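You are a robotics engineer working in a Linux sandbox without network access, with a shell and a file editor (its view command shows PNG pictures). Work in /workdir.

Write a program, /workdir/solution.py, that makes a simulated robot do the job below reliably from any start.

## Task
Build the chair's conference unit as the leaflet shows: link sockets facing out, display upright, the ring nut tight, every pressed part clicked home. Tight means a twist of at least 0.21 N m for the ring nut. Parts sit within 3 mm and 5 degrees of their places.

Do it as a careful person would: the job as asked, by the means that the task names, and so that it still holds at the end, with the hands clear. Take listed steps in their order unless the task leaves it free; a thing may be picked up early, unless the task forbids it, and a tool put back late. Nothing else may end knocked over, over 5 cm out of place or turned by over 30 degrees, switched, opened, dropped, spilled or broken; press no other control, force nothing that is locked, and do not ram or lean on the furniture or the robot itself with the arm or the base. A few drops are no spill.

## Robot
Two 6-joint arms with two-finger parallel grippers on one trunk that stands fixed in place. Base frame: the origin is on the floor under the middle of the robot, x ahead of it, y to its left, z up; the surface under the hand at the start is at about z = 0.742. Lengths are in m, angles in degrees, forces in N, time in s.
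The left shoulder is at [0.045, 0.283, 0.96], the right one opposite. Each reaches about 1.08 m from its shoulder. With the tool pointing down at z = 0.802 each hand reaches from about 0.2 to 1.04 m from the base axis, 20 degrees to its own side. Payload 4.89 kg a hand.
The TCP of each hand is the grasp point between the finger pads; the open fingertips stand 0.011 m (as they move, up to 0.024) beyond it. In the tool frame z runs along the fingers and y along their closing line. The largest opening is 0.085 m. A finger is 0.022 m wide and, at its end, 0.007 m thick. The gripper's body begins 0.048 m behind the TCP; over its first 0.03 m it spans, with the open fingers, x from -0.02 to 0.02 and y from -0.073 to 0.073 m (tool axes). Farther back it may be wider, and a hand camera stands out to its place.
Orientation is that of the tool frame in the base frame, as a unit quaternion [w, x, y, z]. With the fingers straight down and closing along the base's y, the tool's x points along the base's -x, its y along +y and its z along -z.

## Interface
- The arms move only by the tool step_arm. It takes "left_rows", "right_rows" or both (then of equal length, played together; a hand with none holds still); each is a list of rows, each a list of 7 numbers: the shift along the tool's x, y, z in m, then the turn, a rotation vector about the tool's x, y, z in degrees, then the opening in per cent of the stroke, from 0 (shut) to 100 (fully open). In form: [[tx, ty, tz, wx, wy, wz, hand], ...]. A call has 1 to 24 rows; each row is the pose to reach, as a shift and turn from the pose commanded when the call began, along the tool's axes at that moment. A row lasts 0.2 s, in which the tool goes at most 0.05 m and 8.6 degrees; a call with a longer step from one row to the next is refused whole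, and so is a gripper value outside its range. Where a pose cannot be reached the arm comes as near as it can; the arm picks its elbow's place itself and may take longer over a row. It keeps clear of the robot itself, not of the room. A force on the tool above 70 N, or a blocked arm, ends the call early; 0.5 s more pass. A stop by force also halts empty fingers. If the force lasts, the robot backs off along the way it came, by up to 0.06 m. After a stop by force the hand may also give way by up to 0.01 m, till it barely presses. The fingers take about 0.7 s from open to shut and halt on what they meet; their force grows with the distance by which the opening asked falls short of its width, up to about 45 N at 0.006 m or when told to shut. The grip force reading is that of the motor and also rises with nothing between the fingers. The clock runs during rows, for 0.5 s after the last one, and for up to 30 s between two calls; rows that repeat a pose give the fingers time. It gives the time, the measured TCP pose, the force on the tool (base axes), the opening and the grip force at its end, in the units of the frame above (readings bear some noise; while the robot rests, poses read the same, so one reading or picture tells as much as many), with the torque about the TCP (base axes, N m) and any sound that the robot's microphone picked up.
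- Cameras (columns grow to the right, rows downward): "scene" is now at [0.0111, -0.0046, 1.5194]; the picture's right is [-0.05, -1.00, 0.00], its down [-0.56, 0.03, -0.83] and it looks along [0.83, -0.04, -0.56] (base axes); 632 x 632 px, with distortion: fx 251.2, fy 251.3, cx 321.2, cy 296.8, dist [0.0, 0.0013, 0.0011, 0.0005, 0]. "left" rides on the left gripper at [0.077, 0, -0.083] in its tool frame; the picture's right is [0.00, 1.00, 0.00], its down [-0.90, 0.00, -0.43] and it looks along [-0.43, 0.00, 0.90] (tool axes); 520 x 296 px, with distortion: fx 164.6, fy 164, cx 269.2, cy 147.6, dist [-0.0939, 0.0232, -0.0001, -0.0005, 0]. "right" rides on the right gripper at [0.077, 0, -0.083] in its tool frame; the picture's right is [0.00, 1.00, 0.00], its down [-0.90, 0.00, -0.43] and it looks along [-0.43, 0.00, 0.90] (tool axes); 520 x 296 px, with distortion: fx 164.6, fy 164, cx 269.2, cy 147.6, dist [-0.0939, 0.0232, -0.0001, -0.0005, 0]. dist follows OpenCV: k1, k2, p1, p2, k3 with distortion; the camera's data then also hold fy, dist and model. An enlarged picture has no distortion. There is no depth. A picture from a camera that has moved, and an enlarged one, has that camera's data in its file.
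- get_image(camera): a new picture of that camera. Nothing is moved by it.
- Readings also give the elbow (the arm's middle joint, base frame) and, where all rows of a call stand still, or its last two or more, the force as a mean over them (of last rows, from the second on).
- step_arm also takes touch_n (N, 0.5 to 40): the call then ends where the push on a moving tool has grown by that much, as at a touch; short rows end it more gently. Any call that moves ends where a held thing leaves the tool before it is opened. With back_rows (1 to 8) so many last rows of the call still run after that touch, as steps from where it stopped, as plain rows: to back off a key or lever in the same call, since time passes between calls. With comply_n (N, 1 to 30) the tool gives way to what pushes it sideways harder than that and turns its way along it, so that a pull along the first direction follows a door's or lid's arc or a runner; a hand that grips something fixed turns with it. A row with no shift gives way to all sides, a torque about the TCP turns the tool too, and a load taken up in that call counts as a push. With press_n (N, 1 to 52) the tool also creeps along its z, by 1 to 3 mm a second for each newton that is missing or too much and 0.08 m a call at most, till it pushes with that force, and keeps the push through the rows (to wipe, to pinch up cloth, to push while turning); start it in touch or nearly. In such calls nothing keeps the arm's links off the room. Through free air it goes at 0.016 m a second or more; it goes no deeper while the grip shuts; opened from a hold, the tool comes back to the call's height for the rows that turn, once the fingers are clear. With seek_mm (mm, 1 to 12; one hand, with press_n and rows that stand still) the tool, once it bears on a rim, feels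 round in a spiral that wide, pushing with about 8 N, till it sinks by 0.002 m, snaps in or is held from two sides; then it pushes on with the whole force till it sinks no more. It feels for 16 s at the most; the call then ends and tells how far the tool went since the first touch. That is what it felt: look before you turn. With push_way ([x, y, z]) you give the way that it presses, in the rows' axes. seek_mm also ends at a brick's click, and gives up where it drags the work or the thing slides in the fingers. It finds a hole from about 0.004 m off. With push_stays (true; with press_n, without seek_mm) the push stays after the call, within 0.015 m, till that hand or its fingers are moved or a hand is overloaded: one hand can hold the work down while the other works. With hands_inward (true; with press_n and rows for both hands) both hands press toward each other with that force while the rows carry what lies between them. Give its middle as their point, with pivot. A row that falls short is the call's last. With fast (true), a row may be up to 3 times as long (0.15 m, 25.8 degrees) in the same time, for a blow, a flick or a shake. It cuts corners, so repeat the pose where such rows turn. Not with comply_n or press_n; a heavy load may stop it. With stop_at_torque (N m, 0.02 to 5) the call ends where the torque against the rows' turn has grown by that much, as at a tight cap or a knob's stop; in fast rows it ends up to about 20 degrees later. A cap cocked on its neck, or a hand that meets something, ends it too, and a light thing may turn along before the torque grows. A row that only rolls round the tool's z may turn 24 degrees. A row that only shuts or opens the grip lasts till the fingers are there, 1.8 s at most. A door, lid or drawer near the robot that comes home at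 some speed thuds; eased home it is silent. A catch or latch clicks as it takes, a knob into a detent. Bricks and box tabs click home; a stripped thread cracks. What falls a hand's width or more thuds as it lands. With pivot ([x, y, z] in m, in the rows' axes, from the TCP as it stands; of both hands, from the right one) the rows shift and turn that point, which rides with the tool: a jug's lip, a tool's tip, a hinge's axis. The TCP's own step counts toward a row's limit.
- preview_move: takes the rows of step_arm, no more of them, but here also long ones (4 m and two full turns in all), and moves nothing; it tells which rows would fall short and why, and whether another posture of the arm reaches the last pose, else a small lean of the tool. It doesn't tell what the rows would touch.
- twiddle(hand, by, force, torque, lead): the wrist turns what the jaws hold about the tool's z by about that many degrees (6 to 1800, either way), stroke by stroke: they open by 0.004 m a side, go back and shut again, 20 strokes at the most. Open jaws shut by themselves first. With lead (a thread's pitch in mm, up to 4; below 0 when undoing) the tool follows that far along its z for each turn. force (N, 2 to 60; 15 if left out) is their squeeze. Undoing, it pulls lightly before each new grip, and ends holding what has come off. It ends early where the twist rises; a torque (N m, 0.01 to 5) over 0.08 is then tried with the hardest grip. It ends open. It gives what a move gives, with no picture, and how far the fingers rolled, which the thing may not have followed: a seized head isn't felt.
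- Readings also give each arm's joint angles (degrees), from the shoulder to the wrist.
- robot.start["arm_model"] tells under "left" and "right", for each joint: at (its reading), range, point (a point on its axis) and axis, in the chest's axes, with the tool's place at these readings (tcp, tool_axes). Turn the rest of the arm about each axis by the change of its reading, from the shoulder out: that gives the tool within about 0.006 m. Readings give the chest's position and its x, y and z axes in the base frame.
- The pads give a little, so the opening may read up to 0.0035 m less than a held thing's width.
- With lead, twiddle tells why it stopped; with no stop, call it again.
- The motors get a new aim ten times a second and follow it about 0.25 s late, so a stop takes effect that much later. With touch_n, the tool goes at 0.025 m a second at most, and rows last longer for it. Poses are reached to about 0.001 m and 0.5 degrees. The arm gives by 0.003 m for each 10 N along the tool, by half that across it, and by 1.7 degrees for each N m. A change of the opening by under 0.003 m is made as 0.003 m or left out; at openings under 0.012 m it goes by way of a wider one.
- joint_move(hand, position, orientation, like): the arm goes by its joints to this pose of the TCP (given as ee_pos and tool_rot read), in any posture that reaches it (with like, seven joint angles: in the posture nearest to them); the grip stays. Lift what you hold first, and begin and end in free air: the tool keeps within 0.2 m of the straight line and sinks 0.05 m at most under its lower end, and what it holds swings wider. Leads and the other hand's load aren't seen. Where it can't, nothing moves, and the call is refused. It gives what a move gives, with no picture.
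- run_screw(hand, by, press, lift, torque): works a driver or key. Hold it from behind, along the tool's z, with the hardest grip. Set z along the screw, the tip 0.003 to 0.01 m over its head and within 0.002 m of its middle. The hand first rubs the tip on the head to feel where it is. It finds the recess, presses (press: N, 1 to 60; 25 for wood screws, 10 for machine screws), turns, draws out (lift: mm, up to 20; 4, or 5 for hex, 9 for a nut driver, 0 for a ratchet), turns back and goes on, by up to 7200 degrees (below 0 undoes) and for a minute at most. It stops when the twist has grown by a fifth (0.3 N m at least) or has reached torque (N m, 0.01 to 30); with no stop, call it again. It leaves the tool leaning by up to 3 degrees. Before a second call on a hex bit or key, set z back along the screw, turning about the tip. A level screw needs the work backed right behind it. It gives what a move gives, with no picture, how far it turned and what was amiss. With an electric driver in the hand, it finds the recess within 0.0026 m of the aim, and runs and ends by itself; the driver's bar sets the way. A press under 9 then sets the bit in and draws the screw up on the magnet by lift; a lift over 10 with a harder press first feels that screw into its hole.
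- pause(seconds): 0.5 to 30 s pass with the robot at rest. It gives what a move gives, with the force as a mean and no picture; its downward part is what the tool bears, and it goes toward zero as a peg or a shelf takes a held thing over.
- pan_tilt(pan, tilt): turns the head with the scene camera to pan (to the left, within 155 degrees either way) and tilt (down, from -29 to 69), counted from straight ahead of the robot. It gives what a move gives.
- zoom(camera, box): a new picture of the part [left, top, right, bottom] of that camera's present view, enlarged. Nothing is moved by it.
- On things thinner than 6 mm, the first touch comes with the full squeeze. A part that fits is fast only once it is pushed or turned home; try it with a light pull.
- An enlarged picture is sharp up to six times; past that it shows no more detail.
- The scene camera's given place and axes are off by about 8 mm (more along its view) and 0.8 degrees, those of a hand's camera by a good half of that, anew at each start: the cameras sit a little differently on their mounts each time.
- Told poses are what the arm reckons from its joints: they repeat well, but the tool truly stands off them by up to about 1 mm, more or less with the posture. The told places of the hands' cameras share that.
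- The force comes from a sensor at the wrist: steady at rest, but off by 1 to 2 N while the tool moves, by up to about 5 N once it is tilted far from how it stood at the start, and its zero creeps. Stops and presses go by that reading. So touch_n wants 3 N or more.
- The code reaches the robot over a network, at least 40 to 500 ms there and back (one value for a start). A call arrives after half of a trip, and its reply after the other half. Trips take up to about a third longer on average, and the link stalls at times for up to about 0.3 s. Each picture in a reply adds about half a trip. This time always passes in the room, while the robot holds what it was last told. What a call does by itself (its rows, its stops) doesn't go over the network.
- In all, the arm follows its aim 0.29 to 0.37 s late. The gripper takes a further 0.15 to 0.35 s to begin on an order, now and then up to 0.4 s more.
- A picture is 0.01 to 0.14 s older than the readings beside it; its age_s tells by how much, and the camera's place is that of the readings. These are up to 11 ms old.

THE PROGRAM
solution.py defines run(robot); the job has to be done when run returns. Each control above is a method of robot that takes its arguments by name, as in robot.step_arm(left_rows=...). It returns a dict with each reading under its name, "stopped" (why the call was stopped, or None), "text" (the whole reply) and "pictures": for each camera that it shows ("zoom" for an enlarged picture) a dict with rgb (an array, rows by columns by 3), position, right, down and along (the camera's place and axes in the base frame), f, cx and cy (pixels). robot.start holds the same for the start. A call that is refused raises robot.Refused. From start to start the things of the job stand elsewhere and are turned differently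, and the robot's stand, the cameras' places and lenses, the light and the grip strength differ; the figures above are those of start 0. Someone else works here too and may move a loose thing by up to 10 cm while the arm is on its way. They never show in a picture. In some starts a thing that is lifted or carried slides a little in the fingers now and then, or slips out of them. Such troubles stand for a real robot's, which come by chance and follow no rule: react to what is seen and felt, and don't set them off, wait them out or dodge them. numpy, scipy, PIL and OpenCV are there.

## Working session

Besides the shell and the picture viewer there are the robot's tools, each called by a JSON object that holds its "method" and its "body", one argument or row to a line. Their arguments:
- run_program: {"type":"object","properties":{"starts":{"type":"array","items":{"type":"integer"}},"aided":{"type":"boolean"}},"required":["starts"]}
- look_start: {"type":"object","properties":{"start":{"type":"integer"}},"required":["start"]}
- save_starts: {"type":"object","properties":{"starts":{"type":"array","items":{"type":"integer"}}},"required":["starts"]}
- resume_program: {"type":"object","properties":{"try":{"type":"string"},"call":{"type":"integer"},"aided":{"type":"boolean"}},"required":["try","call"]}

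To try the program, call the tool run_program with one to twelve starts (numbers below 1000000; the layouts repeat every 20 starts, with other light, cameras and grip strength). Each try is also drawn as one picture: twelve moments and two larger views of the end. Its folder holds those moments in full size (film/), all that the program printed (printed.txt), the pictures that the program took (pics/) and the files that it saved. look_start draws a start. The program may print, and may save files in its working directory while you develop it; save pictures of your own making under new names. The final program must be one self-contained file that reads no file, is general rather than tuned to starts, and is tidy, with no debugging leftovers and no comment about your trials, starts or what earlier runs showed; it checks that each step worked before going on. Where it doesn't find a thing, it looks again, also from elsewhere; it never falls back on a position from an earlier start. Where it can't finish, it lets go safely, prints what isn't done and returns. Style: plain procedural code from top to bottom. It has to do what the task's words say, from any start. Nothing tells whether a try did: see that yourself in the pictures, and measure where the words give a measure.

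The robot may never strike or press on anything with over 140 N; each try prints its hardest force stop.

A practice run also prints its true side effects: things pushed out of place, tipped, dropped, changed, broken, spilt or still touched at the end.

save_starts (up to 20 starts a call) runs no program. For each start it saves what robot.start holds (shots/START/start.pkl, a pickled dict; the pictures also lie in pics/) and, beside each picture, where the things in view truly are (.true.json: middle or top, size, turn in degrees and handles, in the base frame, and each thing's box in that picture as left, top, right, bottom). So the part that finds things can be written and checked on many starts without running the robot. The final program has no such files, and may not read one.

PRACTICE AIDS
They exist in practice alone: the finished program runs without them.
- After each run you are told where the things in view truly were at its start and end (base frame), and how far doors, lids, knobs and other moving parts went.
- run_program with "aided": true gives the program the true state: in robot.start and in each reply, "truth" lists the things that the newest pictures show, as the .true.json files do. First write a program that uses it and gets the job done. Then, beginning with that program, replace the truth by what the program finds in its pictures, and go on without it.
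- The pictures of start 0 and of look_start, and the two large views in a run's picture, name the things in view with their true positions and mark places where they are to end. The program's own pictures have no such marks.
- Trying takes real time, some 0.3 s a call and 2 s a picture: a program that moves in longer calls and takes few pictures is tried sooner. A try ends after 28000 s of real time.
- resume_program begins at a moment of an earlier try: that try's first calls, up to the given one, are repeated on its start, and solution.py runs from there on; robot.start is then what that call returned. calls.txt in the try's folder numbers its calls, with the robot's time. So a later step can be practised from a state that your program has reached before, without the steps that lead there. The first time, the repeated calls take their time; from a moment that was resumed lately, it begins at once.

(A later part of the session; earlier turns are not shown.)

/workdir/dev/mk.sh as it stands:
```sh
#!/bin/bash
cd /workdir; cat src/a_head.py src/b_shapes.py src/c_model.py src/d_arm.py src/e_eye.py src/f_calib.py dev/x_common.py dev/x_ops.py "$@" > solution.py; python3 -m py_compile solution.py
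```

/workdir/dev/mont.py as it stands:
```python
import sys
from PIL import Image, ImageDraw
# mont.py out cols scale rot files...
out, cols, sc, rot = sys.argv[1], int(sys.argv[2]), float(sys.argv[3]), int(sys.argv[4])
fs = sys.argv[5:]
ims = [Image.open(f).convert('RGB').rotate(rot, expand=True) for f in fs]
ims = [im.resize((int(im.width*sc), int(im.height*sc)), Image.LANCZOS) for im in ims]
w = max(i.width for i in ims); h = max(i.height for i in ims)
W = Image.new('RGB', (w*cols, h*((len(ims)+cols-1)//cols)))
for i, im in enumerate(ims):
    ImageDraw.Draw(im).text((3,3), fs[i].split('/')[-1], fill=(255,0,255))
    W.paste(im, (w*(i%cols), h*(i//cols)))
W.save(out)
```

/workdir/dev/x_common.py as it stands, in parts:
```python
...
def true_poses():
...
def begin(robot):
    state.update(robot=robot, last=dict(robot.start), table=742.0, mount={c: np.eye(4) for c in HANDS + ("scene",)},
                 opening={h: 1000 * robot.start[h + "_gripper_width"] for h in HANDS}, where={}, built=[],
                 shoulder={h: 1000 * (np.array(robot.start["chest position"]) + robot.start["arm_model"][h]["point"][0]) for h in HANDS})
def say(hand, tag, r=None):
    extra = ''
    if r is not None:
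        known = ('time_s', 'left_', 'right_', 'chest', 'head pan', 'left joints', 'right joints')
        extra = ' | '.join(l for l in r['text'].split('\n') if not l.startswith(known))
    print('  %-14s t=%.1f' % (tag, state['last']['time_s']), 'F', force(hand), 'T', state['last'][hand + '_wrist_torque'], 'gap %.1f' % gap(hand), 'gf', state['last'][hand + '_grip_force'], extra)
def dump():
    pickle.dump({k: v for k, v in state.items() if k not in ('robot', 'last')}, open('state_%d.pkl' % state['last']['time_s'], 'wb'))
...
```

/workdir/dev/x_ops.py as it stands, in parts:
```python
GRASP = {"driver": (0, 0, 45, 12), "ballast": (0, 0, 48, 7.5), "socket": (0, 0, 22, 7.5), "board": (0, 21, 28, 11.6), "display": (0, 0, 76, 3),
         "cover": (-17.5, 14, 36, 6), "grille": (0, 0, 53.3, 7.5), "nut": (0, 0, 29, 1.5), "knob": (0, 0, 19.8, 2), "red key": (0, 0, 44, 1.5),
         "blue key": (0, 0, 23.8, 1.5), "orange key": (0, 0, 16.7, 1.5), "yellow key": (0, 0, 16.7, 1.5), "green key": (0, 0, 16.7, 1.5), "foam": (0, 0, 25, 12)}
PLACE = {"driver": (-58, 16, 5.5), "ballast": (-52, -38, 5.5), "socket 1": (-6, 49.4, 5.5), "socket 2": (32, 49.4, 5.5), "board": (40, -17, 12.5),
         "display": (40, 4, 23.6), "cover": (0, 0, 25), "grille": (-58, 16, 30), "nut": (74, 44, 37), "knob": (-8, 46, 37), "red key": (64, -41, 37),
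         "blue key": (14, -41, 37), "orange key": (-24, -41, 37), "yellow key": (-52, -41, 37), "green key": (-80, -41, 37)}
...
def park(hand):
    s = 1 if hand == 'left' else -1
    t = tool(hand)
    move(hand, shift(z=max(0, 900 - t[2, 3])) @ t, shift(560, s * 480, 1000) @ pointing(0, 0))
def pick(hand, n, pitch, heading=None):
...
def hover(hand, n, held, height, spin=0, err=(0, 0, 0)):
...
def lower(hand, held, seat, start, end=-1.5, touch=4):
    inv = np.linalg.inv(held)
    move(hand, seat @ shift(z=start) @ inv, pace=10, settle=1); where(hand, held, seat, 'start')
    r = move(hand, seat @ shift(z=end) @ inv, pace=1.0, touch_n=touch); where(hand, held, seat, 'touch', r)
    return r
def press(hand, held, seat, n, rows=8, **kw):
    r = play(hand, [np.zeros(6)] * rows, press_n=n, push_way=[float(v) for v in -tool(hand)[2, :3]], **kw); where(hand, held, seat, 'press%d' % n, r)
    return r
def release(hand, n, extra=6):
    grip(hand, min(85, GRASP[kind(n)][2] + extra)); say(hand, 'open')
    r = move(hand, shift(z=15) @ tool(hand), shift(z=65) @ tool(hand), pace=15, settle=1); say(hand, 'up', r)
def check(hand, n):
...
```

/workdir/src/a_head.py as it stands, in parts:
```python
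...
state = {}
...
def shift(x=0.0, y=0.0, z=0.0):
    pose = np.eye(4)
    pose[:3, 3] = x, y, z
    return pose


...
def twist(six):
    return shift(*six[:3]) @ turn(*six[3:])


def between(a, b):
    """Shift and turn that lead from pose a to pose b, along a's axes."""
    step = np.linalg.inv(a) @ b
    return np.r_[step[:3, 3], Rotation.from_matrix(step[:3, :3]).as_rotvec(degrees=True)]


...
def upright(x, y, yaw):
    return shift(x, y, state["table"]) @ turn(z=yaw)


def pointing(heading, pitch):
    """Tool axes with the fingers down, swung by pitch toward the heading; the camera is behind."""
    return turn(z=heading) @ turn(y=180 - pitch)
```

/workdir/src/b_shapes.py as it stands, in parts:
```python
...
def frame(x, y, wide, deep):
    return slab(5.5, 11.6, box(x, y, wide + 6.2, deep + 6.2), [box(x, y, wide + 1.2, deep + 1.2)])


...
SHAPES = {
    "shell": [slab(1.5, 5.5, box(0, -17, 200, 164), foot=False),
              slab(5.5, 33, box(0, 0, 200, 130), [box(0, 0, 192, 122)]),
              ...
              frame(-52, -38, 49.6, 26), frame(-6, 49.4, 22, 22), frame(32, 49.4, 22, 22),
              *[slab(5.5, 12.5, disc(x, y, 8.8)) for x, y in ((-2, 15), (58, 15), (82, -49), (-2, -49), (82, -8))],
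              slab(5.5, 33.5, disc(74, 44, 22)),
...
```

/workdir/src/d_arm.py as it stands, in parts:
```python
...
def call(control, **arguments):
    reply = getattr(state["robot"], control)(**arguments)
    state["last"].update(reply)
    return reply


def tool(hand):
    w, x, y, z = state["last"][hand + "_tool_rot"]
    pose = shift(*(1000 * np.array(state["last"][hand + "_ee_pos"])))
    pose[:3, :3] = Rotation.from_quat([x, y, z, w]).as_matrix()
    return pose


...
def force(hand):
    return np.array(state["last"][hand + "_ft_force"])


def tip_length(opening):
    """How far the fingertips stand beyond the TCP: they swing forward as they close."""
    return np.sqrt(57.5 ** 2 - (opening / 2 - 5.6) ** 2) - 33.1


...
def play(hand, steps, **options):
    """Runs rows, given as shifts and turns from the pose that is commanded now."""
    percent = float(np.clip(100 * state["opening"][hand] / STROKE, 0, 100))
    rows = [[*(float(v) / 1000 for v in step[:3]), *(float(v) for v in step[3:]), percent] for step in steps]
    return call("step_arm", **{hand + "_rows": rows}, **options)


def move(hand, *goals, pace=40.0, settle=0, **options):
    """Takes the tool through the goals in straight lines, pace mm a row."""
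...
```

View /workdir/pics/m.png

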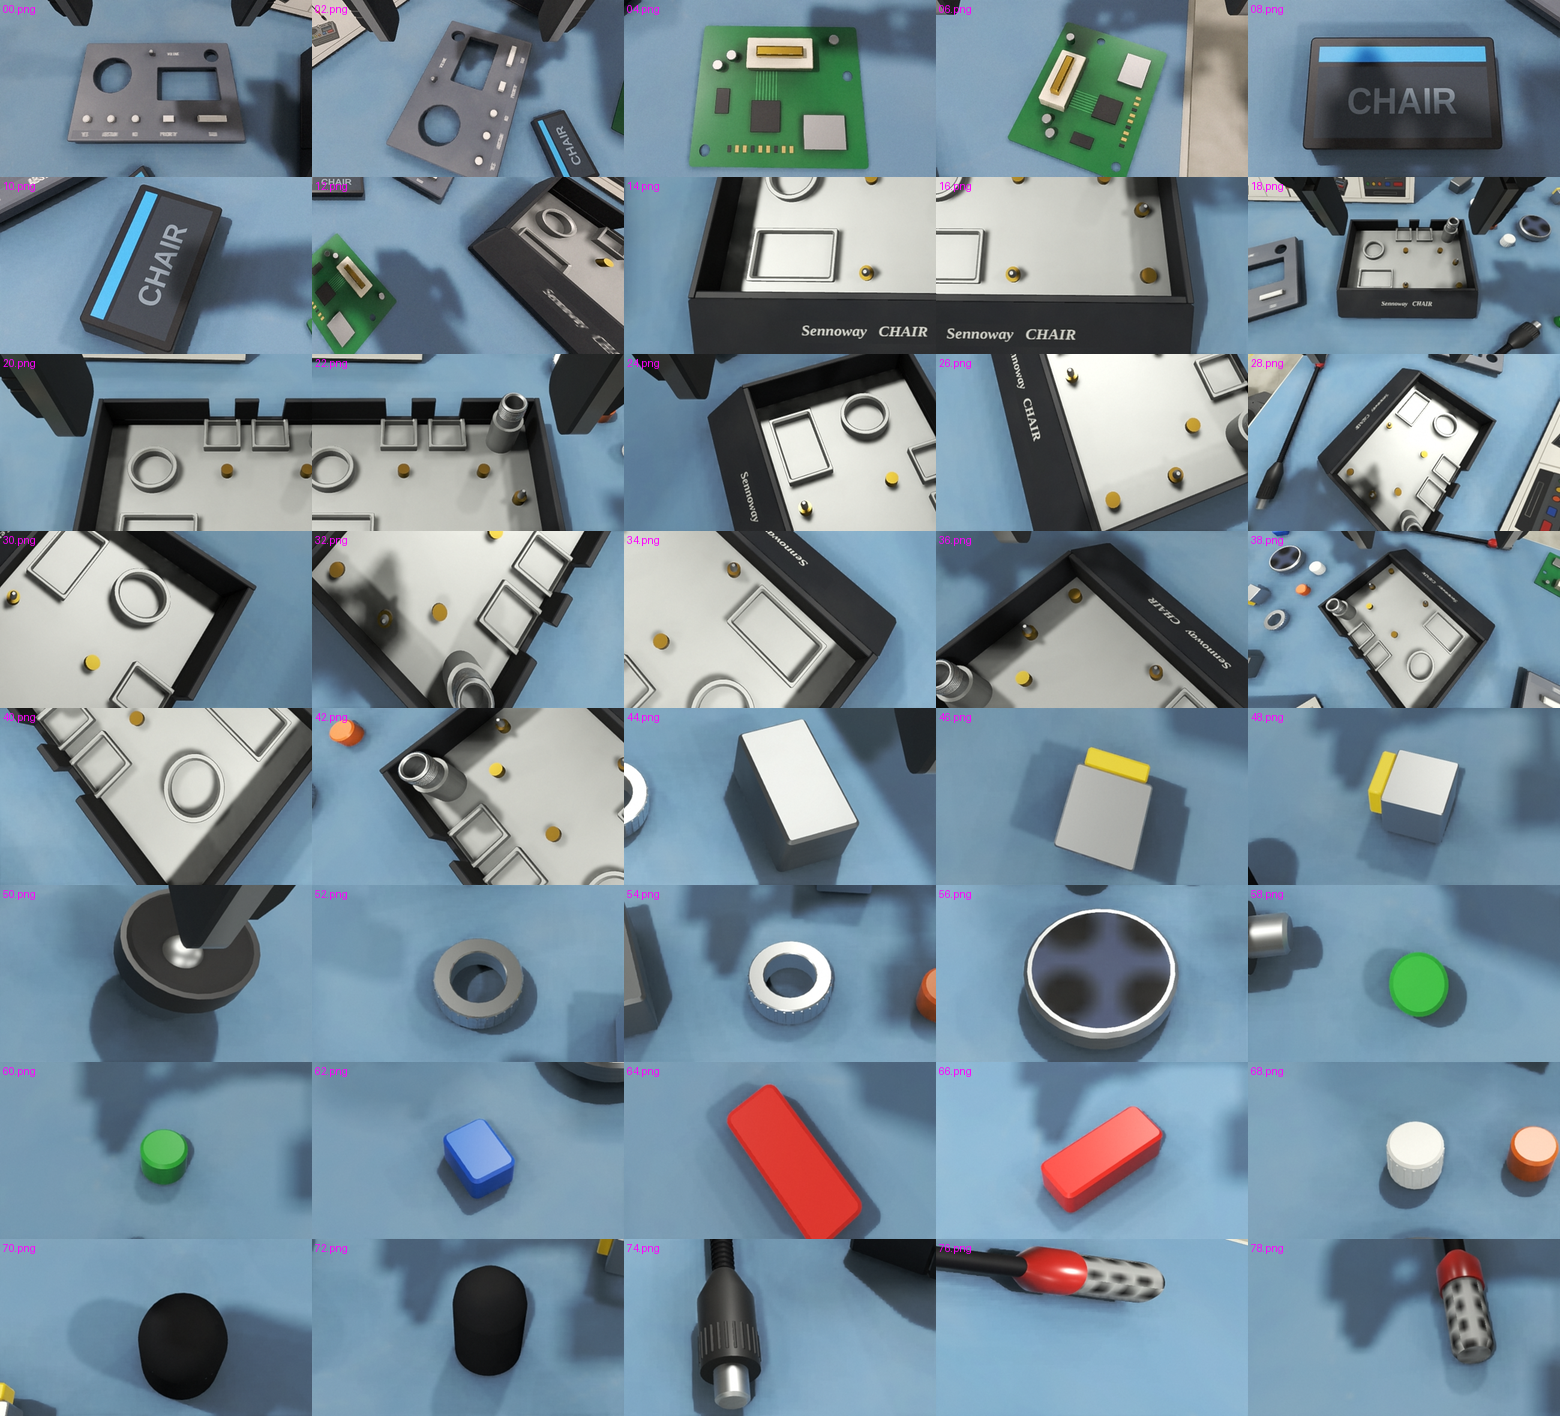

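View /workdir/pics/layouts.png

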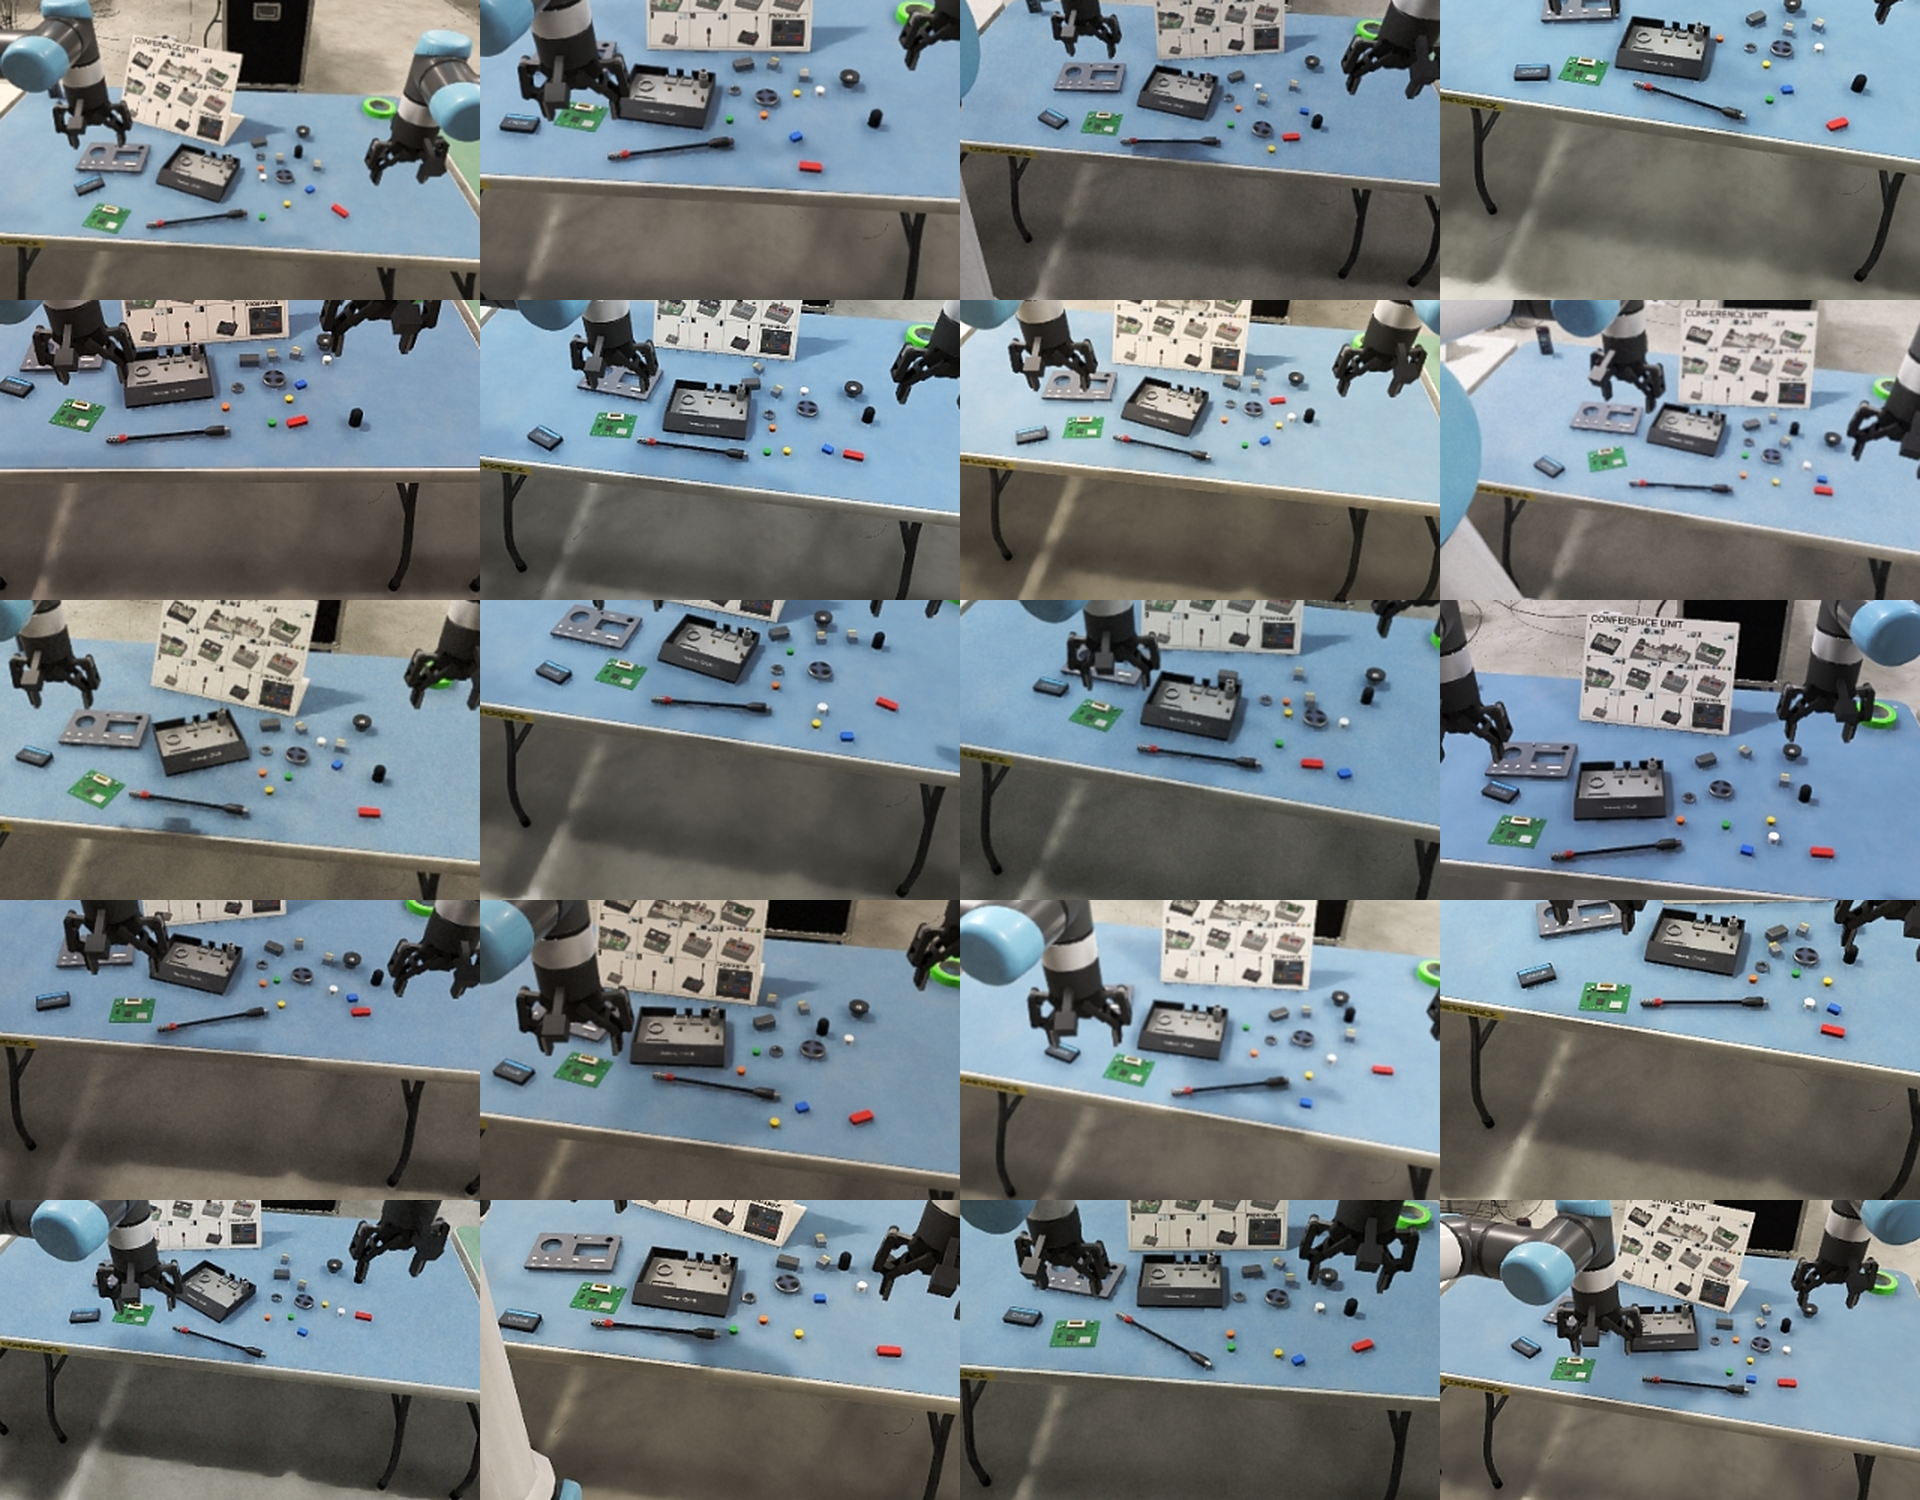

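```bash
cd /workdir; sed -i 's/5\.5, 11\.6/6, 11.6/; s/slab(1\.5, 5\.5/slab(1.5, 6/; s/slab(5\.5, 12\.5/slab(6, 13/; s/slab(5\.5,/slab(6,/g' src/b_shapes.py
sed -i 's/, 5\.5)/, 6)/g; s/(40, -17, 12\.5)/(40, -17, 13)/; s/(40, 4, 23\.6)/(40, 4, 25)/; s/"cover": (-17.5, 14, 36, 6)/"cover": (-17.5, 14, 36, 7)/' dev/x_ops.py
cat >> dev/x_common.py <<'E'
def load(robot, path):
    begin(robot)
    s = pickle.load(open(path, 'rb'))
    state.update(s)
E
cat > dev/x2.py <<'E'
def poke(hand, x, y, z, pitch, limit, heading=90):
    shell = state['where']['shell']
    state['opening'][hand] = 0
    s = 11 * np.sin(np.radians(pitch))
    g = shell @ shift(x, y, z + s) @ pointing(heading, pitch) @ shift(z=-tip_length(0))
    move(hand, shift(z=30) @ g, shift(z=8) @ g, settle=2); say(hand, 'over')
    r = move(hand, shift(z=-3) @ g, pace=2, touch_n=4); print('  z', tool(hand)[2, 3] - g[2, 3]); say(hand, 'touch', r)
    for k in range(25):
        d = -1.5 * tool(hand)[2, :3]
        r = play(hand, [np.r_[d, 0, 0, 0]] * 2); print('  z %.2f' % (tool(hand)[2, 3] - g[2, 3]), end=''); say(hand, 'push', r)
        if force(hand)[2] > limit or r['stopped']: break
    r = move(hand, shift(z=45) @ g, settle=1); say(hand, 'off', r)
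def run(robot):
    try:
        load(robot, '/workdir/runs/006_start0/state_222.pkl'); print('loaded')
    except Exception as e:
        print('cannot load', e); begin(robot)
        state['where'] = true_poses(); state['mount']['left'] = twist([0.24,-3.07,9.06,-0.49,0.30,-0.26]); state['mount']['right'] = twist([1.75,1.27,5.89,-0.38,0.57,0.15])
        state['where']['shell'] = upright(855.2, 20.7, -115.25); state['built'] = ['driver', 'ballast', 'socket 1', 'socket 2', 'board', 'display']
    print(list(true_poses()))
    g = shift(x=-100, y=150, z=60) @ tool('left')
    move('left', g); print('settle', between(g, tool('left')))
    for k in range(3):
        call('pause', seconds=0.5); print('pause', between(g, tool('left')))
    for k in range(4):
        move('left', g); print('again', between(g, tool('left')))
    for d in (0.2, 0.2, 0.2, -0.2, -0.2, -0.2, -0.2):
        t = tool('left'); play('left', [np.r_[d, 0, 0, 0, 0, 0]]); print('nudge', d, between(t, tool('left')))
    held = pick('left', 'cover', 10)
    held, seat = hover('left', 'cover', held, 30)
    lower('left', held, seat, 24, 4)
    release('left', 'cover'); check('left', 'cover')
    poke('left', -16, 5, 37, 10, 50)
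    check('left', 'cover'); state['built'].pop()
    park('left')
    held = pick('right', 'grille', 30)
    held, seat = hover('right', 'grille', held, 25)
    lower('right', held, seat, 10)
    release('right', 'grille'); check('right', 'grille')
    poke('right', -58, 25, 44, 30, 50)
    check('right', 'grille'); state['built'].pop()
    held = pick('right', 'nut', 20)
    held, seat = hover('right', 'nut', held, 28)
    lower('right', held, seat, 20)
    press('right', held, seat, 6)
    dump()
E
dev/mk.sh dev/x2.py
```

```text
(no output)
```

{"method": "resume_program", "body": {
  "try": "006_start0",
  "call": 132,
  "aided": true
}}

```text
start 0: the program crashed; ended at 241 s after 16 calls; force stops 0; side effects: none; picture: runs/007_start0/film.png
truly, at the start (base frame, m): unit shell middle [0.84, 0.028, 0.768], turned -115.0 degrees; steel ballast middle [0.975, -0.168, 0.753], turned -73.0 degrees; main board middle [0.691, 0.267, 0.751], turned -108.0 degrees; link socket block middle [0.887, -0.222, 0.752], turned -95.0 degrees; link socket block middle [0.85, -0.329, 0.752], turned -107.0 degrees; loudspeaker driver middle [1.014, -0.321, 0.757], turned -77.0 degrees; top cover middle [0.93, 0.293, 0.753], turned -97.0 degrees; display module middle [0.807, 0.339, 0.749], turned -60.0 degrees; ring nut middle [0.908, -0.165, 0.747], turned -98.0 degrees; speaker grille middle [0.813, -0.223, 0.749], turned -92.0 degrees; green vote key middle [0.666, -0.138, 0.748], turned -123.0 degrees; yellow vote key middle [0.707, -0.211, 0.748], turned -105.0 degrees; orange vote key middle [0.853, -0.159, 0.748], turned -126.0 degrees; blue priority key middle [0.759, -0.286, 0.748], turned -59.0 degrees; red talk key middle [0.677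, -0.347, 0.748], turned -142.0 degrees; volume knob middle [0.81, -0.16, 0.75], turned -130.0 degrees
truly, at the end (base frame, m): unit shell middle [0.841, 0.028, 0.768], turned -115.0 degrees; steel ballast middle [0.842, 0.083, 0.759], turned -115.0 degrees; main board middle [0.823, -0.007, 0.764], turned -115.0 degrees; link socket block middle [0.905, 0.005, 0.758], turned -116.0 degrees; link socket block middle [0.889, -0.029, 0.758], turned -115.0 degrees; loudspeaker driver middle [0.895, 0.067, 0.763], turned -113.0 degrees; top cover middle [0.93, 0.293, 0.753], turned -97.0 degrees; display module middle [0.842, -0.016, 0.774], turned -115.0 degrees; ring nut middle [0.908, -0.165, 0.747], turned -98.0 degrees; speaker grille middle [0.813, -0.223, 0.749], turned -92.0 degrees; green vote key middle [0.666, -0.138, 0.748], turned -123.0 degrees; yellow vote key middle [0.707, -0.211, 0.748], turned -105.0 degrees; orange vote key middle [0.853, -0.159, 0.748], turned -126.0 degrees; blue priority key middle [0.759, -0.286, 0.748], turned -59.0 degrees; red talk key middle [0.677, -0.347, 0.748], turned -142.0 degrees; volume knob middle [0.81, -0.16, 0.75], turned -130.0 degrees
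loaded
['shell', 'ballast', 'board', 'socket 1', 'socket 2', 'driver', 'cover', 'display', 'nut', 'grille', 'green key', 'yellow key', 'orange key', 'blue key', 'red key', 'knob']
settle [ 0.13  0.22  0.79  0.02 -0.48  0.02]
pause [-0.26 -0.05  0.55 -0.05 -0.22  0.  ]
pause [-0.26 -0.05  0.55 -0.05 -0.22  0.  ]
pause [-0.26 -0.05  0.55 -0.05 -0.22  0.  ]
again [-0.26 -0.05  0.55 -0.05 -0.22  0.  ]
again [ 0.47  0.51 -0.59  0.05  0.22 -0.  ]
again [ 0.13 -0.44 -0.63  0.16  0.2  -0.01]
again [-0.36 -0.1   0.77 -0.05 -0.22  0.  ]
nudge 0.2 [ 0.09 -0.04 -0.02 -0.   -0.   -0.  ]
nudge 0.2 [ 0.04  0.09 -0.01 -0.   -0.   -0.  ]
nudge 0.2 [ 0.56 -0.16 -0.2  -0.   -0.   -0.  ]
nudge -0.2 [ 0. -0. -0. -0. -0. -0.]
nudge -0.2 [-0.9   0.2   0.06 -0.   -0.   -0.  ]
nudge -0.2 [ 0.02 -0.    0.1  -0.   -0.   -0.  ]
nudge -0.2 [ 0.  0.  0. -0. -0. -0.]
PICK cover left 10 span (np.float64(738.4056177006216), np.float64(8.799005724381553))
Traceback (most recent call last):
  File "solution.py", line 680, in run
    held = pick('left', 'cover', 10)
  File "solution.py", line 593, in pick
    view = snap(hand, carry(p, hull_points(solids)), 1.5 if n != 'cover' else 1.1)
  File "solution.py", line 320, in snap
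    size = np.array(state["robot"].start["pictures"][hand]["rgb"].shape[1::-1], float)
                    ~~~~~~~~~~~~~~~~~~~~~~~~~~~~~~~~^^^^^^
KeyError: 'left'
```

```bash
cd /workdir; python3 - <<'E'
import re
s=open('src/e_eye.py').read()
s=s.replace('state["robot"].start["pictures"][hand]','state["lens"][hand]')
open('src/e_eye.py','w').write(s)
s=open('dev/x_common.py').read()
s=s.replace('where={}, built=[],','where={}, built=[], lens=robot.start["pictures"],')
s=s.replace("    state.update(s)\n","    state.update(s)\n    if 'lens' not in s: state['lens'] = pickle.load(open('/workdir/shots/0/start.pkl', 'rb'))['pictures']\n")
open('dev/x_common.py','w').write(s)
s=open('dev/x2.py').read()
a=s.index("    g = shift(x=-100"); b=s.index("    held = pick('left', 'cover'")
s=s[:a]+'''    g = shift(x=-100, y=150, z=60) @ tool('left')
    move('left', g, settle=3); cmd = tool('left')
    rng = np.random.default_rng(0)
    for size, rows, extra in [(20, 1, 0)] * 4 + [(20, 4, 0)] * 4 + [(20, 1, 3)] * 4 + [(5, 1, 2)] * 4 + [(5, 5, 2)] * 4 + [(1.5, 1, 2)] * 6:
        d = rng.normal(size=3); d *= size / np.linalg.norm(d); d = np.r_[d, 0, 0, 0]
        play('left', [d * (k + 1) / rows for k in range(rows)] + [d] * extra); cmd = cmd @ twist(d)
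        e1 = between(cmd, tool('left')); call('pause', seconds=0.5)
        print(size, rows, extra, d[:3], e1, between(cmd, tool('left')))
'''+s[b:]
open('dev/x2.py','w').write(s)
E
dev/mk.sh dev/x2.py
```

```text
(no output)
```

{"method": "resume_program", "body": {
  "try": "006_start0",
  "call": 132,
  "aided": true
}}

```text
start 0: the program ran to its end; ended at 429 s after 155 calls; force stops 0; side effects: chair nut is still touched; picture: runs/008_start0/film.png
truly, at the start (base frame, m): unit shell middle [0.84, 0.028, 0.768], turned -115.0 degrees; steel ballast middle [0.975, -0.168, 0.753], turned -73.0 degrees; main board middle [0.691, 0.267, 0.751], turned -108.0 degrees; link socket block middle [0.887, -0.222, 0.752], turned -95.0 degrees; link socket block middle [0.85, -0.329, 0.752], turned -107.0 degrees; loudspeaker driver middle [1.014, -0.321, 0.757], turned -77.0 degrees; top cover middle [0.93, 0.293, 0.753], turned -97.0 degrees; display module middle [0.807, 0.339, 0.749], turned -60.0 degrees; ring nut middle [0.908, -0.165, 0.747], turned -98.0 degrees; speaker grille middle [0.813, -0.223, 0.749], turned -92.0 degrees; green vote key middle [0.666, -0.138, 0.748], turned -123.0 degrees; yellow vote key middle [0.707, -0.211, 0.748], turned -105.0 degrees; orange vote key middle [0.853, -0.159, 0.748], turned -126.0 degrees; blue priority key middle [0.759, -0.286, 0.748], turned -59.0 degrees; red talk key middle [0.677, -0.347, 0.748], turned -142.0 degrees; volume knob middle [0.81, -0.16, 0.75], turned -130.0 degrees
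truly, at the end (base frame, m): unit shell middle [0.842, 0.029, 0.768], turned -115.0 degrees; steel ballast middle [0.844, 0.084, 0.759], turned -115.0 degrees; main board middle [0.824, -0.007, 0.764], turned -115.0 degrees; link socket block middle [0.906, 0.005, 0.758], turned -116.0 degrees; link socket block middle [0.89, -0.029, 0.758], turned -115.0 degrees; loudspeaker driver middle [0.897, 0.068, 0.763], turned -113.0 degrees; top cover middle [0.857, 0.022, 0.782], turned -116.0 degrees; display module middle [0.843, -0.016, 0.774], turned -115.0 degrees; ring nut middle [0.865, -0.064, 0.793], turned -142.0 degrees; speaker grille middle [0.813, -0.216, 0.749], turned -92.0 degrees; yellow vote key middle [0.707, -0.211, 0.748], turned -105.0 degrees; orange vote key middle [0.853, -0.159, 0.748], turned -126.0 degrees; blue priority key middle [0.759, -0.286, 0.748], turned -59.0 degrees; volume knob middle [0.81, -0.16, 0.75], turned -130.0 degrees; short gooseneck middle [0.667, 0.03, 0.751], turned 96.0 degrees; foam windshield middle [0.911, -0.284, 0.763], turned -120.0 degrees
z -9.28  push           t=397.0 F [-5.9 -5.3 29.4] T [-0.12, 0.3, 0.02] gap 0.0 gf 34.9 
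  z -9.28  push           t=398.1 F [-6.6 -5.4 30.8] T [-0.16, 0.26, -0.01] gap 0.0 gf 35.1 
  z -9.28  push           t=399.2 F [-6.9 -6.4 33.8] T [-0.14, 0.31, 0.04] gap 0.0 gf 34.9 
  z -9.28  push           t=400.3 F [-7.1 -6.4 35.3] T [-0.19, 0.34, 0.0] gap 0.0 gf 35.4 
  z -9.28  push           t=401.4 F [-5.1 -6.6 37.2] T [-0.2, 0.19, 0.09] gap 0.0 gf 34.9 
  z -9.38  push           t=402.6 F [-7.8 -7.4 39.8] T [-0.22, 0.27, 0.08] gap 0.0 gf 34.4 
  z -9.38  push           t=403.7 F [-5.8 -7.3 42.5] T [-0.24, 0.25, 0.05] gap 0.0 gf 34.8 
  z -9.28  push           t=404.8 F [-6.4 -7.6 43.9] T [-0.25, 0.18, 0.05] gap 0.0 gf 35.1 
  z -9.28  push           t=405.9 F [-6.9 -8.3 46.8] T [-0.27, 0.22, 0.06] gap 0.0 gf 34.7 
  z -9.28  push           t=407.0 F [-6.7 -8.6 48.3] T [-0.28, 0.28, 0.03] gap 0.0 gf 34.5 
  off            t=408.3 F [0.7 0.2 0.7] T [0.01, 0.21, -0.03] gap 0.0 gf 35.4 
  CHECK shell [-0.46  0.65 -0.23  0.01  0.    0.02] 0.4357976653696498 part [-0.07  1.5  -4.59 -0.07 -0.18  0.  ] 0.5038167938931297
  TRUE grille [292.3   44.56 -30.     0.     0.    23.  ]
PICK nut right 20 span (np.float64(692.7587115837914), np.float64(-9.091601224072724))
  seen [-0.28  0.09  0.27  0.    0.   -0.  ] 0.553072625698324
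  down           t=414.4 F [ 1.1 -0.1  1.3] T [-0.03, 0.25, 0.06] gap 41.2 gf 0.0 
  at [ 0.16  0.15 -0.48 -0.07 -0.04  0.05]
  shut           t=416.2 F [ 0.6 -0.2  0.7] T [-0.02, 0.14, 0.04] gap 29.6 gf 44.8 
  lifted         t=417.9 F [ 0.1  0.  -0.3] T [-0.01, 0.06, 0.02] gap 29.6 gf 44.9 
HOVER nut span (np.float64(722.4455176704842), np.float64(43.193549534952204))
  hover          t=421.3 F [ 0.  -0.6  0.5] T [0.11, 0.08, 0.04] gap 29.6 gf 45.0 
  in hand [ 0.41  0.3   0.32  1.45 -0.01  0.  ] 0.48322147651006714
  shell [ 0.04 -0.24 -0.57 -0.01  0.01  0.24] 0.47406340057636887
  start part-seat [ 0.17  0.04 19.96 -0.33  0.06  0.14]
  start          t=423.1 F [0.8 0.  0.6] T [0.02, 0.18, 0.0] gap 29.6 gf 44.7 
  touch part-seat [-0.03  0.03 10.86 -0.33  0.06  0.14]
  touch          t=426.1 F [0.3 0.  1.2] T [0.0, 0.12, 0.01] gap 29.3 gf 45.3 stopped in row 12 (right hand): the force on the tool changed by as much as was asked; the commanded pose now lies on the row's line, as far along as the tool got
  press6 part-seat [ 0.02  0.05 10.86 -0.3  -0.07  0.24]
  press6         t=428.5 F [-0.8  0.   5.7] T [-0.15, 0.17, 0.02] gap 29.3 gf 44.2
```

```bash
cd /workdir; grep -v "^  z -9" runs/008_start0/printed.txt | cut -c1-190 | head -120; python3 dev/mont.py pics/m.png 3 0.6 0 runs/008_start0/o_*.jpg
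```

```text
loaded
['shell', 'ballast', 'board', 'socket 1', 'socket 2', 'driver', 'cover', 'display', 'nut', 'grille', 'green key', 'yellow key', 'orange key', 'blue key', 'red key', 'knob']
20 1 0 [ 3.78 -3.97 19.24] [ 0.2  -0.15 -0.04 -0.01  0.01 -0.14] [ 0.1  -0.1  -0.12 -0.01  0.01 -0.14]
20 1 0 [  3.2  -16.36  11.05] [-0.37 -0.73  0.22 -0.12  0.03 -0.13] [-0.01 -0.45  0.25 -0.01  0.01 -0.14]
20 1 0 [14.83 10.77 -8.  ] [-0.09 -0.11  0.42 -0.04 -0.1  -0.13] [-0.21 -0.52  0.24 -0.   -0.   -0.  ]
20 1 0 [-17.93  -8.83   0.59] [-0.15 -0.33 -0.18 -0.   -0.   -0.  ] [-0.14 -0.56 -0.18 -0.01  0.01 -0.14]
20 4 0 [-17.57  -1.65  -9.41] [-0.2  -0.56 -0.8  -0.01  0.01 -0.14] [-0.25 -0.42 -0.79 -0.01  0.01 -0.14]
20 4 0 [-15.17 -11.27  -6.55] [-0.35 -0.79  0.28 -0.01  0.01 -0.14] [-0.27 -0.61  0.26 -0.01  0.01 -0.14]
20 4 0 [ 7.3  18.48 -2.28] [ 0.24 -0.13  0.23 -0.01  0.01 -0.14] [ 0.25 -0.13  0.33 -0.01  0.01 -0.14]
20 4 0 [17.52 -8.53  4.51] [-0.35 -0.36  0.09 -0.04 -0.1  -0.13] [-0.44 -0.32  0.1  -0.01  0.01 -0.14]
20 1 3 [ 15.39   1.6  -12.67] [-0.5  -0.34 -0.26 -0.01  0.01 -0.14] [-0.5  -0.34 -0.26 -0.01  0.01 -0.14]
20 1 3 [-17.52  -8.7    4.18] [ 0.08 -0.06 -0.28 -0.01  0.01 -0.14] [ 0.1  -0.06 -0.18 -0.01  0.01 -0.14]
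20 1 3 [-19.35  -4.01  -3.05] [-0.37  0.23 -0.26 -0.01  0.01 -0.14] [-0.37  0.23 -0.26 -0.01  0.01 -0.14]
20 1 3 [15.86  6.3  10.42] [-0.09 -0.38 -0.18 -0.01  0.01 -0.14] [-0.13 -0.47 -0.17 -0.01  0.01 -0.14]
5 1 2 [-3.18 -0.63  3.81] [-0.09 -0.65 -0.57 -0.01  0.01 -0.14] [-0.09 -0.65 -0.57 -0.01  0.01 -0.14]
5 1 2 [ 3.02 -2.55  3.06] [-0.01 -0.5  -0.64 -0.01  0.01 -0.14] [ 0.14 -0.45 -0.56 -0.01  0.01 -0.14]
5 1 2 [4.26 2.47 0.84] [ 0.02 -0.41 -0.01 -0.01  0.01 -0.14] [-0.02 -0.5  -0.   -0.01  0.01 -0.14]
5 1 2 [-0.64  2.96  3.98] [-0.15 -0.51 -0.49 -0.01  0.01 -0.14] [-0.17 -0.51 -0.59 -0.01  0.01 -0.14]
5 5 2 [3.99 2.91 0.79] [-0.21 -0.45 -0.97 -0.01  0.01 -0.14] [-0.19 -0.45 -0.87 -0.01  0.01 -0.14]
5 5 2 [-4.39 -0.02  2.39] [ 0.01  0.2  -0.17 -0.01  0.01 -0.14] [ 0.1   0.16 -0.18 -0.01  0.01 -0.14]
5 5 2 [-4.55  1.4   1.52] [ 0.26  0.03 -0.2  -0.01  0.01 -0.14] [ 0.2  -0.07 -0.29 -0.01  0.01 -0.14]
5 5 2 [ 2.28 -3.88 -2.17] [-0.34 -0.28 -0.67 -0.01  0.01 -0.14] [-0.3  -0.19 -0.68 -0.01  0.01 -0.14]
1.5 1 2 [-0.31 -0.82  1.22] [-0.44 -0.38 -0.5  -0.01  0.01 -0.14] [-0.44 -0.38 -0.5  -0.01  0.01 -0.14]
1.5 1 2 [-1.15  0.76 -0.6 ] [-0.27  0.4  -0.03 -0.01  0.01 -0.14] [-0.31  0.31 -0.02 -0.01  0.01 -0.14]
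1.5 1 2 [1.1  0.92 0.44] [ 0.   -0.17 -0.61 -0.01  0.01 -0.14] [ 0.   -0.17 -0.61 -0.01  0.01 -0.14]
1.5 1 2 [-1.43  0.03  0.44] [-0.09 -0.51  0.03 -0.01  0.01 -0.14] [-0.11 -0.51 -0.07 -0.01  0.01 -0.14]
1.5 1 2 [ 0.69 -0.43  1.26] [-0.45 -0.26 -0.17 -0.01  0.01 -0.14] [-0.47 -0.26 -0.27 -0.01  0.01 -0.14]
1.5 1 2 [-1.13 -0.57  0.8 ] [-0.85 -0.18 -0.7  -0.01  0.01 -0.14] [-0.86 -0.18 -0.8  -0.01  0.01 -0.14]
PICK cover left 10 span (np.float64(738.4056177006216), np.float64(8.799005724381553))
  seen [ 0.32  0.54 -0.19 -0.   -0.    0.4 ] 0.9240246406570842
  down           t=298.9 F [-0.7  0.1  0.7] T [-0.04, -0.06, 0.0] gap 47.6 gf 0.0 
  at [-0.36 -0.01  0.08  0.04  0.11  0.42]
  shut           t=301.1 F [ 0.  -0.2  0.7] T [0.05, -0.1, -0.04] gap 36.8 gf 42.8 
  lifted         t=302.9 F [-0.7  0.1 -1.6] T [-0.01, -0.12, -0.01] gap 36.8 gf 42.6 
HOVER cover span (np.float64(754.3157784859245), np.float64(8.350469056402597))
  hover          t=306.8 F [-0.8  0.1 -0.6] T [0.0, -0.1, 0.01] gap 36.8 gf 43.0 
  in hand [-0.65 -1.87  0.1  -0.04 -0.07  1.44] 0.9504950495049505
  shell [-0.3   0.56 -0.06  0.    0.    0.27] 0.22916666666666666
  start part-seat [-0.02 -0.45 23.85  0.06  0.01 -0.29]
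  start          t=308.6 F [-0.8  0.4 -0.7] T [-0.05, -0.12, 0.0] gap 36.8 gf 43.5 
  touch part-seat [-0.34 -0.94  6.64 -0.01 -0.23 -0.31]
  touch          t=313.4 F [-1.   1.  -0.1] T [-0.02, -0.07, -0.05] gap 36.8 gf 42.8 stopped in row 20 (left hand): the force on the tool changed by as much as was asked; the commanded pose 
  open           t=314.9 F [-0.7  0.2  0.9] T [-0.03, -0.07, 0.01] gap 42.0 gf 0.1 
  up             t=316.8 F [-0.2 -0.3  0.4] T [0.04, -0.01, 0.0] gap 42.0 gf 0.0 
  CHECK shell [ 0.2   0.2  -0.44  0.01  0.02 -0.41] 0.3662153449387492 part [ 0.57 -0.26  4.08 -0.33 -0.05  0.24] 0.9318181818181818
  TRUE cover [ 0.   -0.15  4.    0.    0.    0.  ]
  over           t=319.6 F [-0.4  0.   0.7] T [-0.01, -0.03, 0.02] gap 0.0 gf 32.7 
  z 4.956165114164492
  touch          t=321.1 F [-0.7  0.4  1.7] T [-0.03, -0.01, -0.01] gap 0.0 gf 32.1 stopped in row 5 (left hand): the force on the tool changed by as much as was asked; the commanded pose no
  z 4.96  push           t=322.2 F [-0.9  0.2  4.1] T [0.02, 0.03, 0.01] gap 0.0 gf 35.0 
  z 4.96  push           t=323.4 F [-1.4  0.4  5.8] T [0.01, 0.03, 0.01] gap 0.0 gf 34.9 
  z 4.86  push           t=324.5 F [-2.2  0.7  9.2] T [0.05, 0.07, 0.02] gap 0.0 gf 35.0 
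  z 4.86  push           t=325.6 F [-2.3  1.1 11.1] T [0.0, 0.12, 0.0] gap 0.0 gf 35.3 
  z 4.86  push           t=326.7 F [-3.2  1.2 14. ] T [0.05, 0.15, -0.01] gap 0.0 gf 34.8 
  z 4.86  push           t=327.9 F [-3.8  1.4 15.7] T [0.06, 0.13, -0.02] gap 0.0 gf 35.2 
  z 4.86  push           t=329.0 F [-4.3  1.8 19.1] T [0.07, 0.21, 0.0] gap 0.0 gf 34.9 
  z 4.86  push           t=330.1 F [-4.8  2.1 20.9] T [0.06, 0.23, 0.02] gap 0.0 gf 34.8 
  z 4.86  push           t=331.2 F [-5.5  2.5 24.2] T [0.05, 0.29, -0.01] gap 0.0 gf 34.6 
  z 4.76  push           t=332.4 F [-6.1  2.6 25.8] T [0.08, 0.26, -0.01] gap 0.0 gf 34.8 
  z 4.76  push           t=333.4 F [-6.8  2.8 29.4] T [0.11, 0.32, 0.0] gap 0.0 gf 35.0 
  z 4.76  push           t=334.6 F [-7.1  3.  31. ] T [0.11, 0.35, 0.0] gap 0.0 gf 35.1 
  z 4.76  push           t=335.7 F [-8.   3.2 34.1] T [0.14, 0.37, -0.03] gap 0.0 gf 34.9 
  z 4.76  push           t=336.8 F [-8.2  3.3 36.1] T [0.16, 0.42, 0.0] gap 0.0 gf 34.9 
  z 4.76  push           t=337.9 F [-9.2  3.9 39.3] T [0.12, 0.42, -0.01] gap 0.0 gf 35.1 
  z 4.76  push           t=339.0 F [-6.7  3.6 40.3] T [0.12, 0.4, -0.04] gap 0.0 gf 34.5 
  z 4.76  push           t=340.2 F [-7.5  3.9 43.5] T [0.14, 0.43, 0.0] gap 0.0 gf 34.9 
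  z 4.76  push           t=341.3 F [-7.9  3.6 45.2] T [0.19, 0.42, -0.03] gap 0.0 gf 34.9 
  z 4.66  push           t=342.4 F [-8.2  2.1 48.1] T [0.14, 0.47, 0.0] gap 0.0 gf 35.4 
  z 4.66  push           t=343.5 F [-8.4  2.1 49.9] T [0.14, 0.53, 0.0] gap 0.0 gf 35.0 
  z 4.66  push           t=344.6 F [-9.3  2.5 53.3] T [0.16, 0.53, -0.01] gap 0.0 gf 35.4 
  off            t=346.0 F [-0.9 -0.1  0.4] T [0.0, -0.09, 0.0] gap 0.0 gf 32.2 
  CHECK shell [0.04 0.83 0.   0.01 0.01 0.02] 0.5408515535097813 part [ 0.3  -0.91  4.41 -0.21 -0.2   0.05] 0.9532019704433498
  TRUE cover [ 0.   -0.15  4.    0.    0.    0.  ]
PICK grille right 30 span (np.float64(552.1315495990821), np.float64(-10.30048898124544))
  seen [ 0.17 -0.55  0.21  0.    0.    0.  ] 0.5797101449275363
  down           t=357.6 F [ 0.2 -0.1  1.2] T [-0.02, 0.18, 0.03] gap 65.5 gf 0.0 
  at [-0.4   0.88 -0.36  0.05  0.42  0.39]
  shut           t=359.7 F [-0.5  0.1  4.6] T [0.01, 0.17, 0.01] gap 53.1 gf 45.1 
  lifted         t=360.7 F [0.4 0.  0.6] T [-0.03, 0.18, 0.03] gap 41.5 gf 0.0 stopped in row 3 (right hand): the held thing left the tool; the commanded pose is now the measured one
HOVER grille span (np.float64(798.4302610198604), np.float64(49.74427098381538))
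  hover          t=364.7 F [ 0.5 -0.9  0.3] T [0.12, 0.15, 0.05] gap 0.0 gf 32.2 
  in hand [ 0.2  -0.16 -0.11  0.23  0.01 -0.  ] 0.1388888888888889
  shell [ 0.07  0.22  0.54 -0.01  0.04 -0.34] 0.4605263157894737
  start part-seat [ 0.17  0.71  9.95 -0.27  0.16  0.  ]
  start          t=366.6 F [ 0.4 -0.2  0.3] T [0.05, 0.15, 0.02] gap 0.0 gf 31.2 
  touch part-seat [-0.17 -0.33 -1.33 -0.07 -0.19  0.14]
  touch          t=369.7 F [1.  0.9 1.2] T [-0.05, 0.25, -0.08] gap 0.0 gf 33.2 
  open           t=373.1 F [0.7 0.6 4.1] T [-0.08, 0.21, -0.01] gap 60.0 gf 0.3 
  up             t=375.1 F [ 0.6 -0.3  0.9] T [0.07, 0.21, 0.0] gap 60.0 gf 0.0 
  CHECK shell [-0.28 -0.33  0.04 -0.    0.03 -0.35] 0.5872093023255814 part [ 0.17  1.67 -5.84  0.01 -0.16  0.  ] 0.5177304964539007
  TRUE grille [291.4   44.14 -30.     0.     0.    23.  ]
  over           t=377.1 F [ 0.2 -0.4  1.1] T [0.1, 0.17, 0.04] gap 0.0 gf 35.5 
  z -2.67982844645735
  touch          t=379.1 F [0.5 0.1 0.6] T [0.03, 0.19, -0.01] gap 0.0 gf 35.6 
  z -3.78  push           t=380.2 F [ 0.2 -0.1  1.2] T [0.07, 0.17, 0.02] gap 0.0 gf 35.1 
  z -5.88  push           t=381.3 F [0.9 0.2 0.9] T [0.02, 0.24, -0.03] gap 0.0 gf 36.1 
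  z -6.88  push           t=382.6 F [0.6 0.4 0.9] T [0.0, 0.2, -0.03] gap 0.0 gf 36.1 
  z -8.88  push           t=383.7 F [-0.7  0.5  2.2] T [-0.01, 0.16, -0.03] gap 0.0 gf 35.6 
  z -8.98  push           t=384.8 F [0.7 0.2 3. ] T [0.02, 0.16, -0.02] gap 0.0 gf 35.8 
  off            t=408.3 F [0.7 0.2 0.7] T [0.01, 0.21, -0.03] gap 0.0 gf 35.4 
  CHECK shell [-0.46  0.65 -0.23  0.01  0.    0.02] 0.4357976653696498 part [-0.07  1.5  -4.59 -0.07 -0.18  0.  ] 0.5038167938931297
  TRUE grille [292.3   44.56 -30.     0.     0.    23.  ]
PICK nut right 20 span (np.float64(692.7587115837914), np.float64(-9.091601224072724))
  seen [-0.28  0.09  0.27  0.    0.   -0.  ] 0.553072625698324
  down           t=414.4 F [ 1.1 -0.1  1.3] T [-0.03, 0.25, 0.06] gap 41.2 gf 0.0 
  at [ 0.16  0.15 -0.48 -0.07 -0.04  0.05]
  shut           t=416.2 F [ 0.6 -0.2  0.7] T [-0.02, 0.14, 0.04] gap 29.6 gf 44.8 
  lifted         t=417.9 F [ 0.1  0.  -0.3] T [-0.01, 0.06, 0.02] gap 29.6 gf 44.9 
HOVER nut span (np.float64(722.4455176704842), np.float64(43.193549534952204))
  hover          t=421.3 F [ 0.  -0.6  0.5] T [0.11, 0.08, 0.04] gap 29.6 gf 45.0 
  in hand [ 0.41  0.3   0.32  1.45 -0.01  0.  ] 0.48322147651006714
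  shell [ 0.04 -0.24 -0.57 -0.01  0.01  0.24] 0.47406340057636887
  start part-seat [ 0.17  0.04 19.96 -0.33  0.06  0.14]
  start          t=423.1 F [0.8 0.  0.6] T [0.02, 0.18, 0.0] gap 29.6 gf 44.7 
  touch part-seat [-0.03  0.03 10.86 -0.33  0.06  0.14]
  touch          t=426.1 F [0.3 0.  1.2] T [0.0, 0.12, 0.01] gap 29.3 gf 45.3 stopped in row 12 (right hand): the force on the tool changed by as much as was asked; the commanded pose now li
  press6 part-seat [ 0.02  0.05 10.86 -0.3  -0.07  0.24]
  press6         t=428.5 F [-0.8  0.   5.7] T [-0.15, 0.17, 0.02] gap 29.3 gf 44.2 
```

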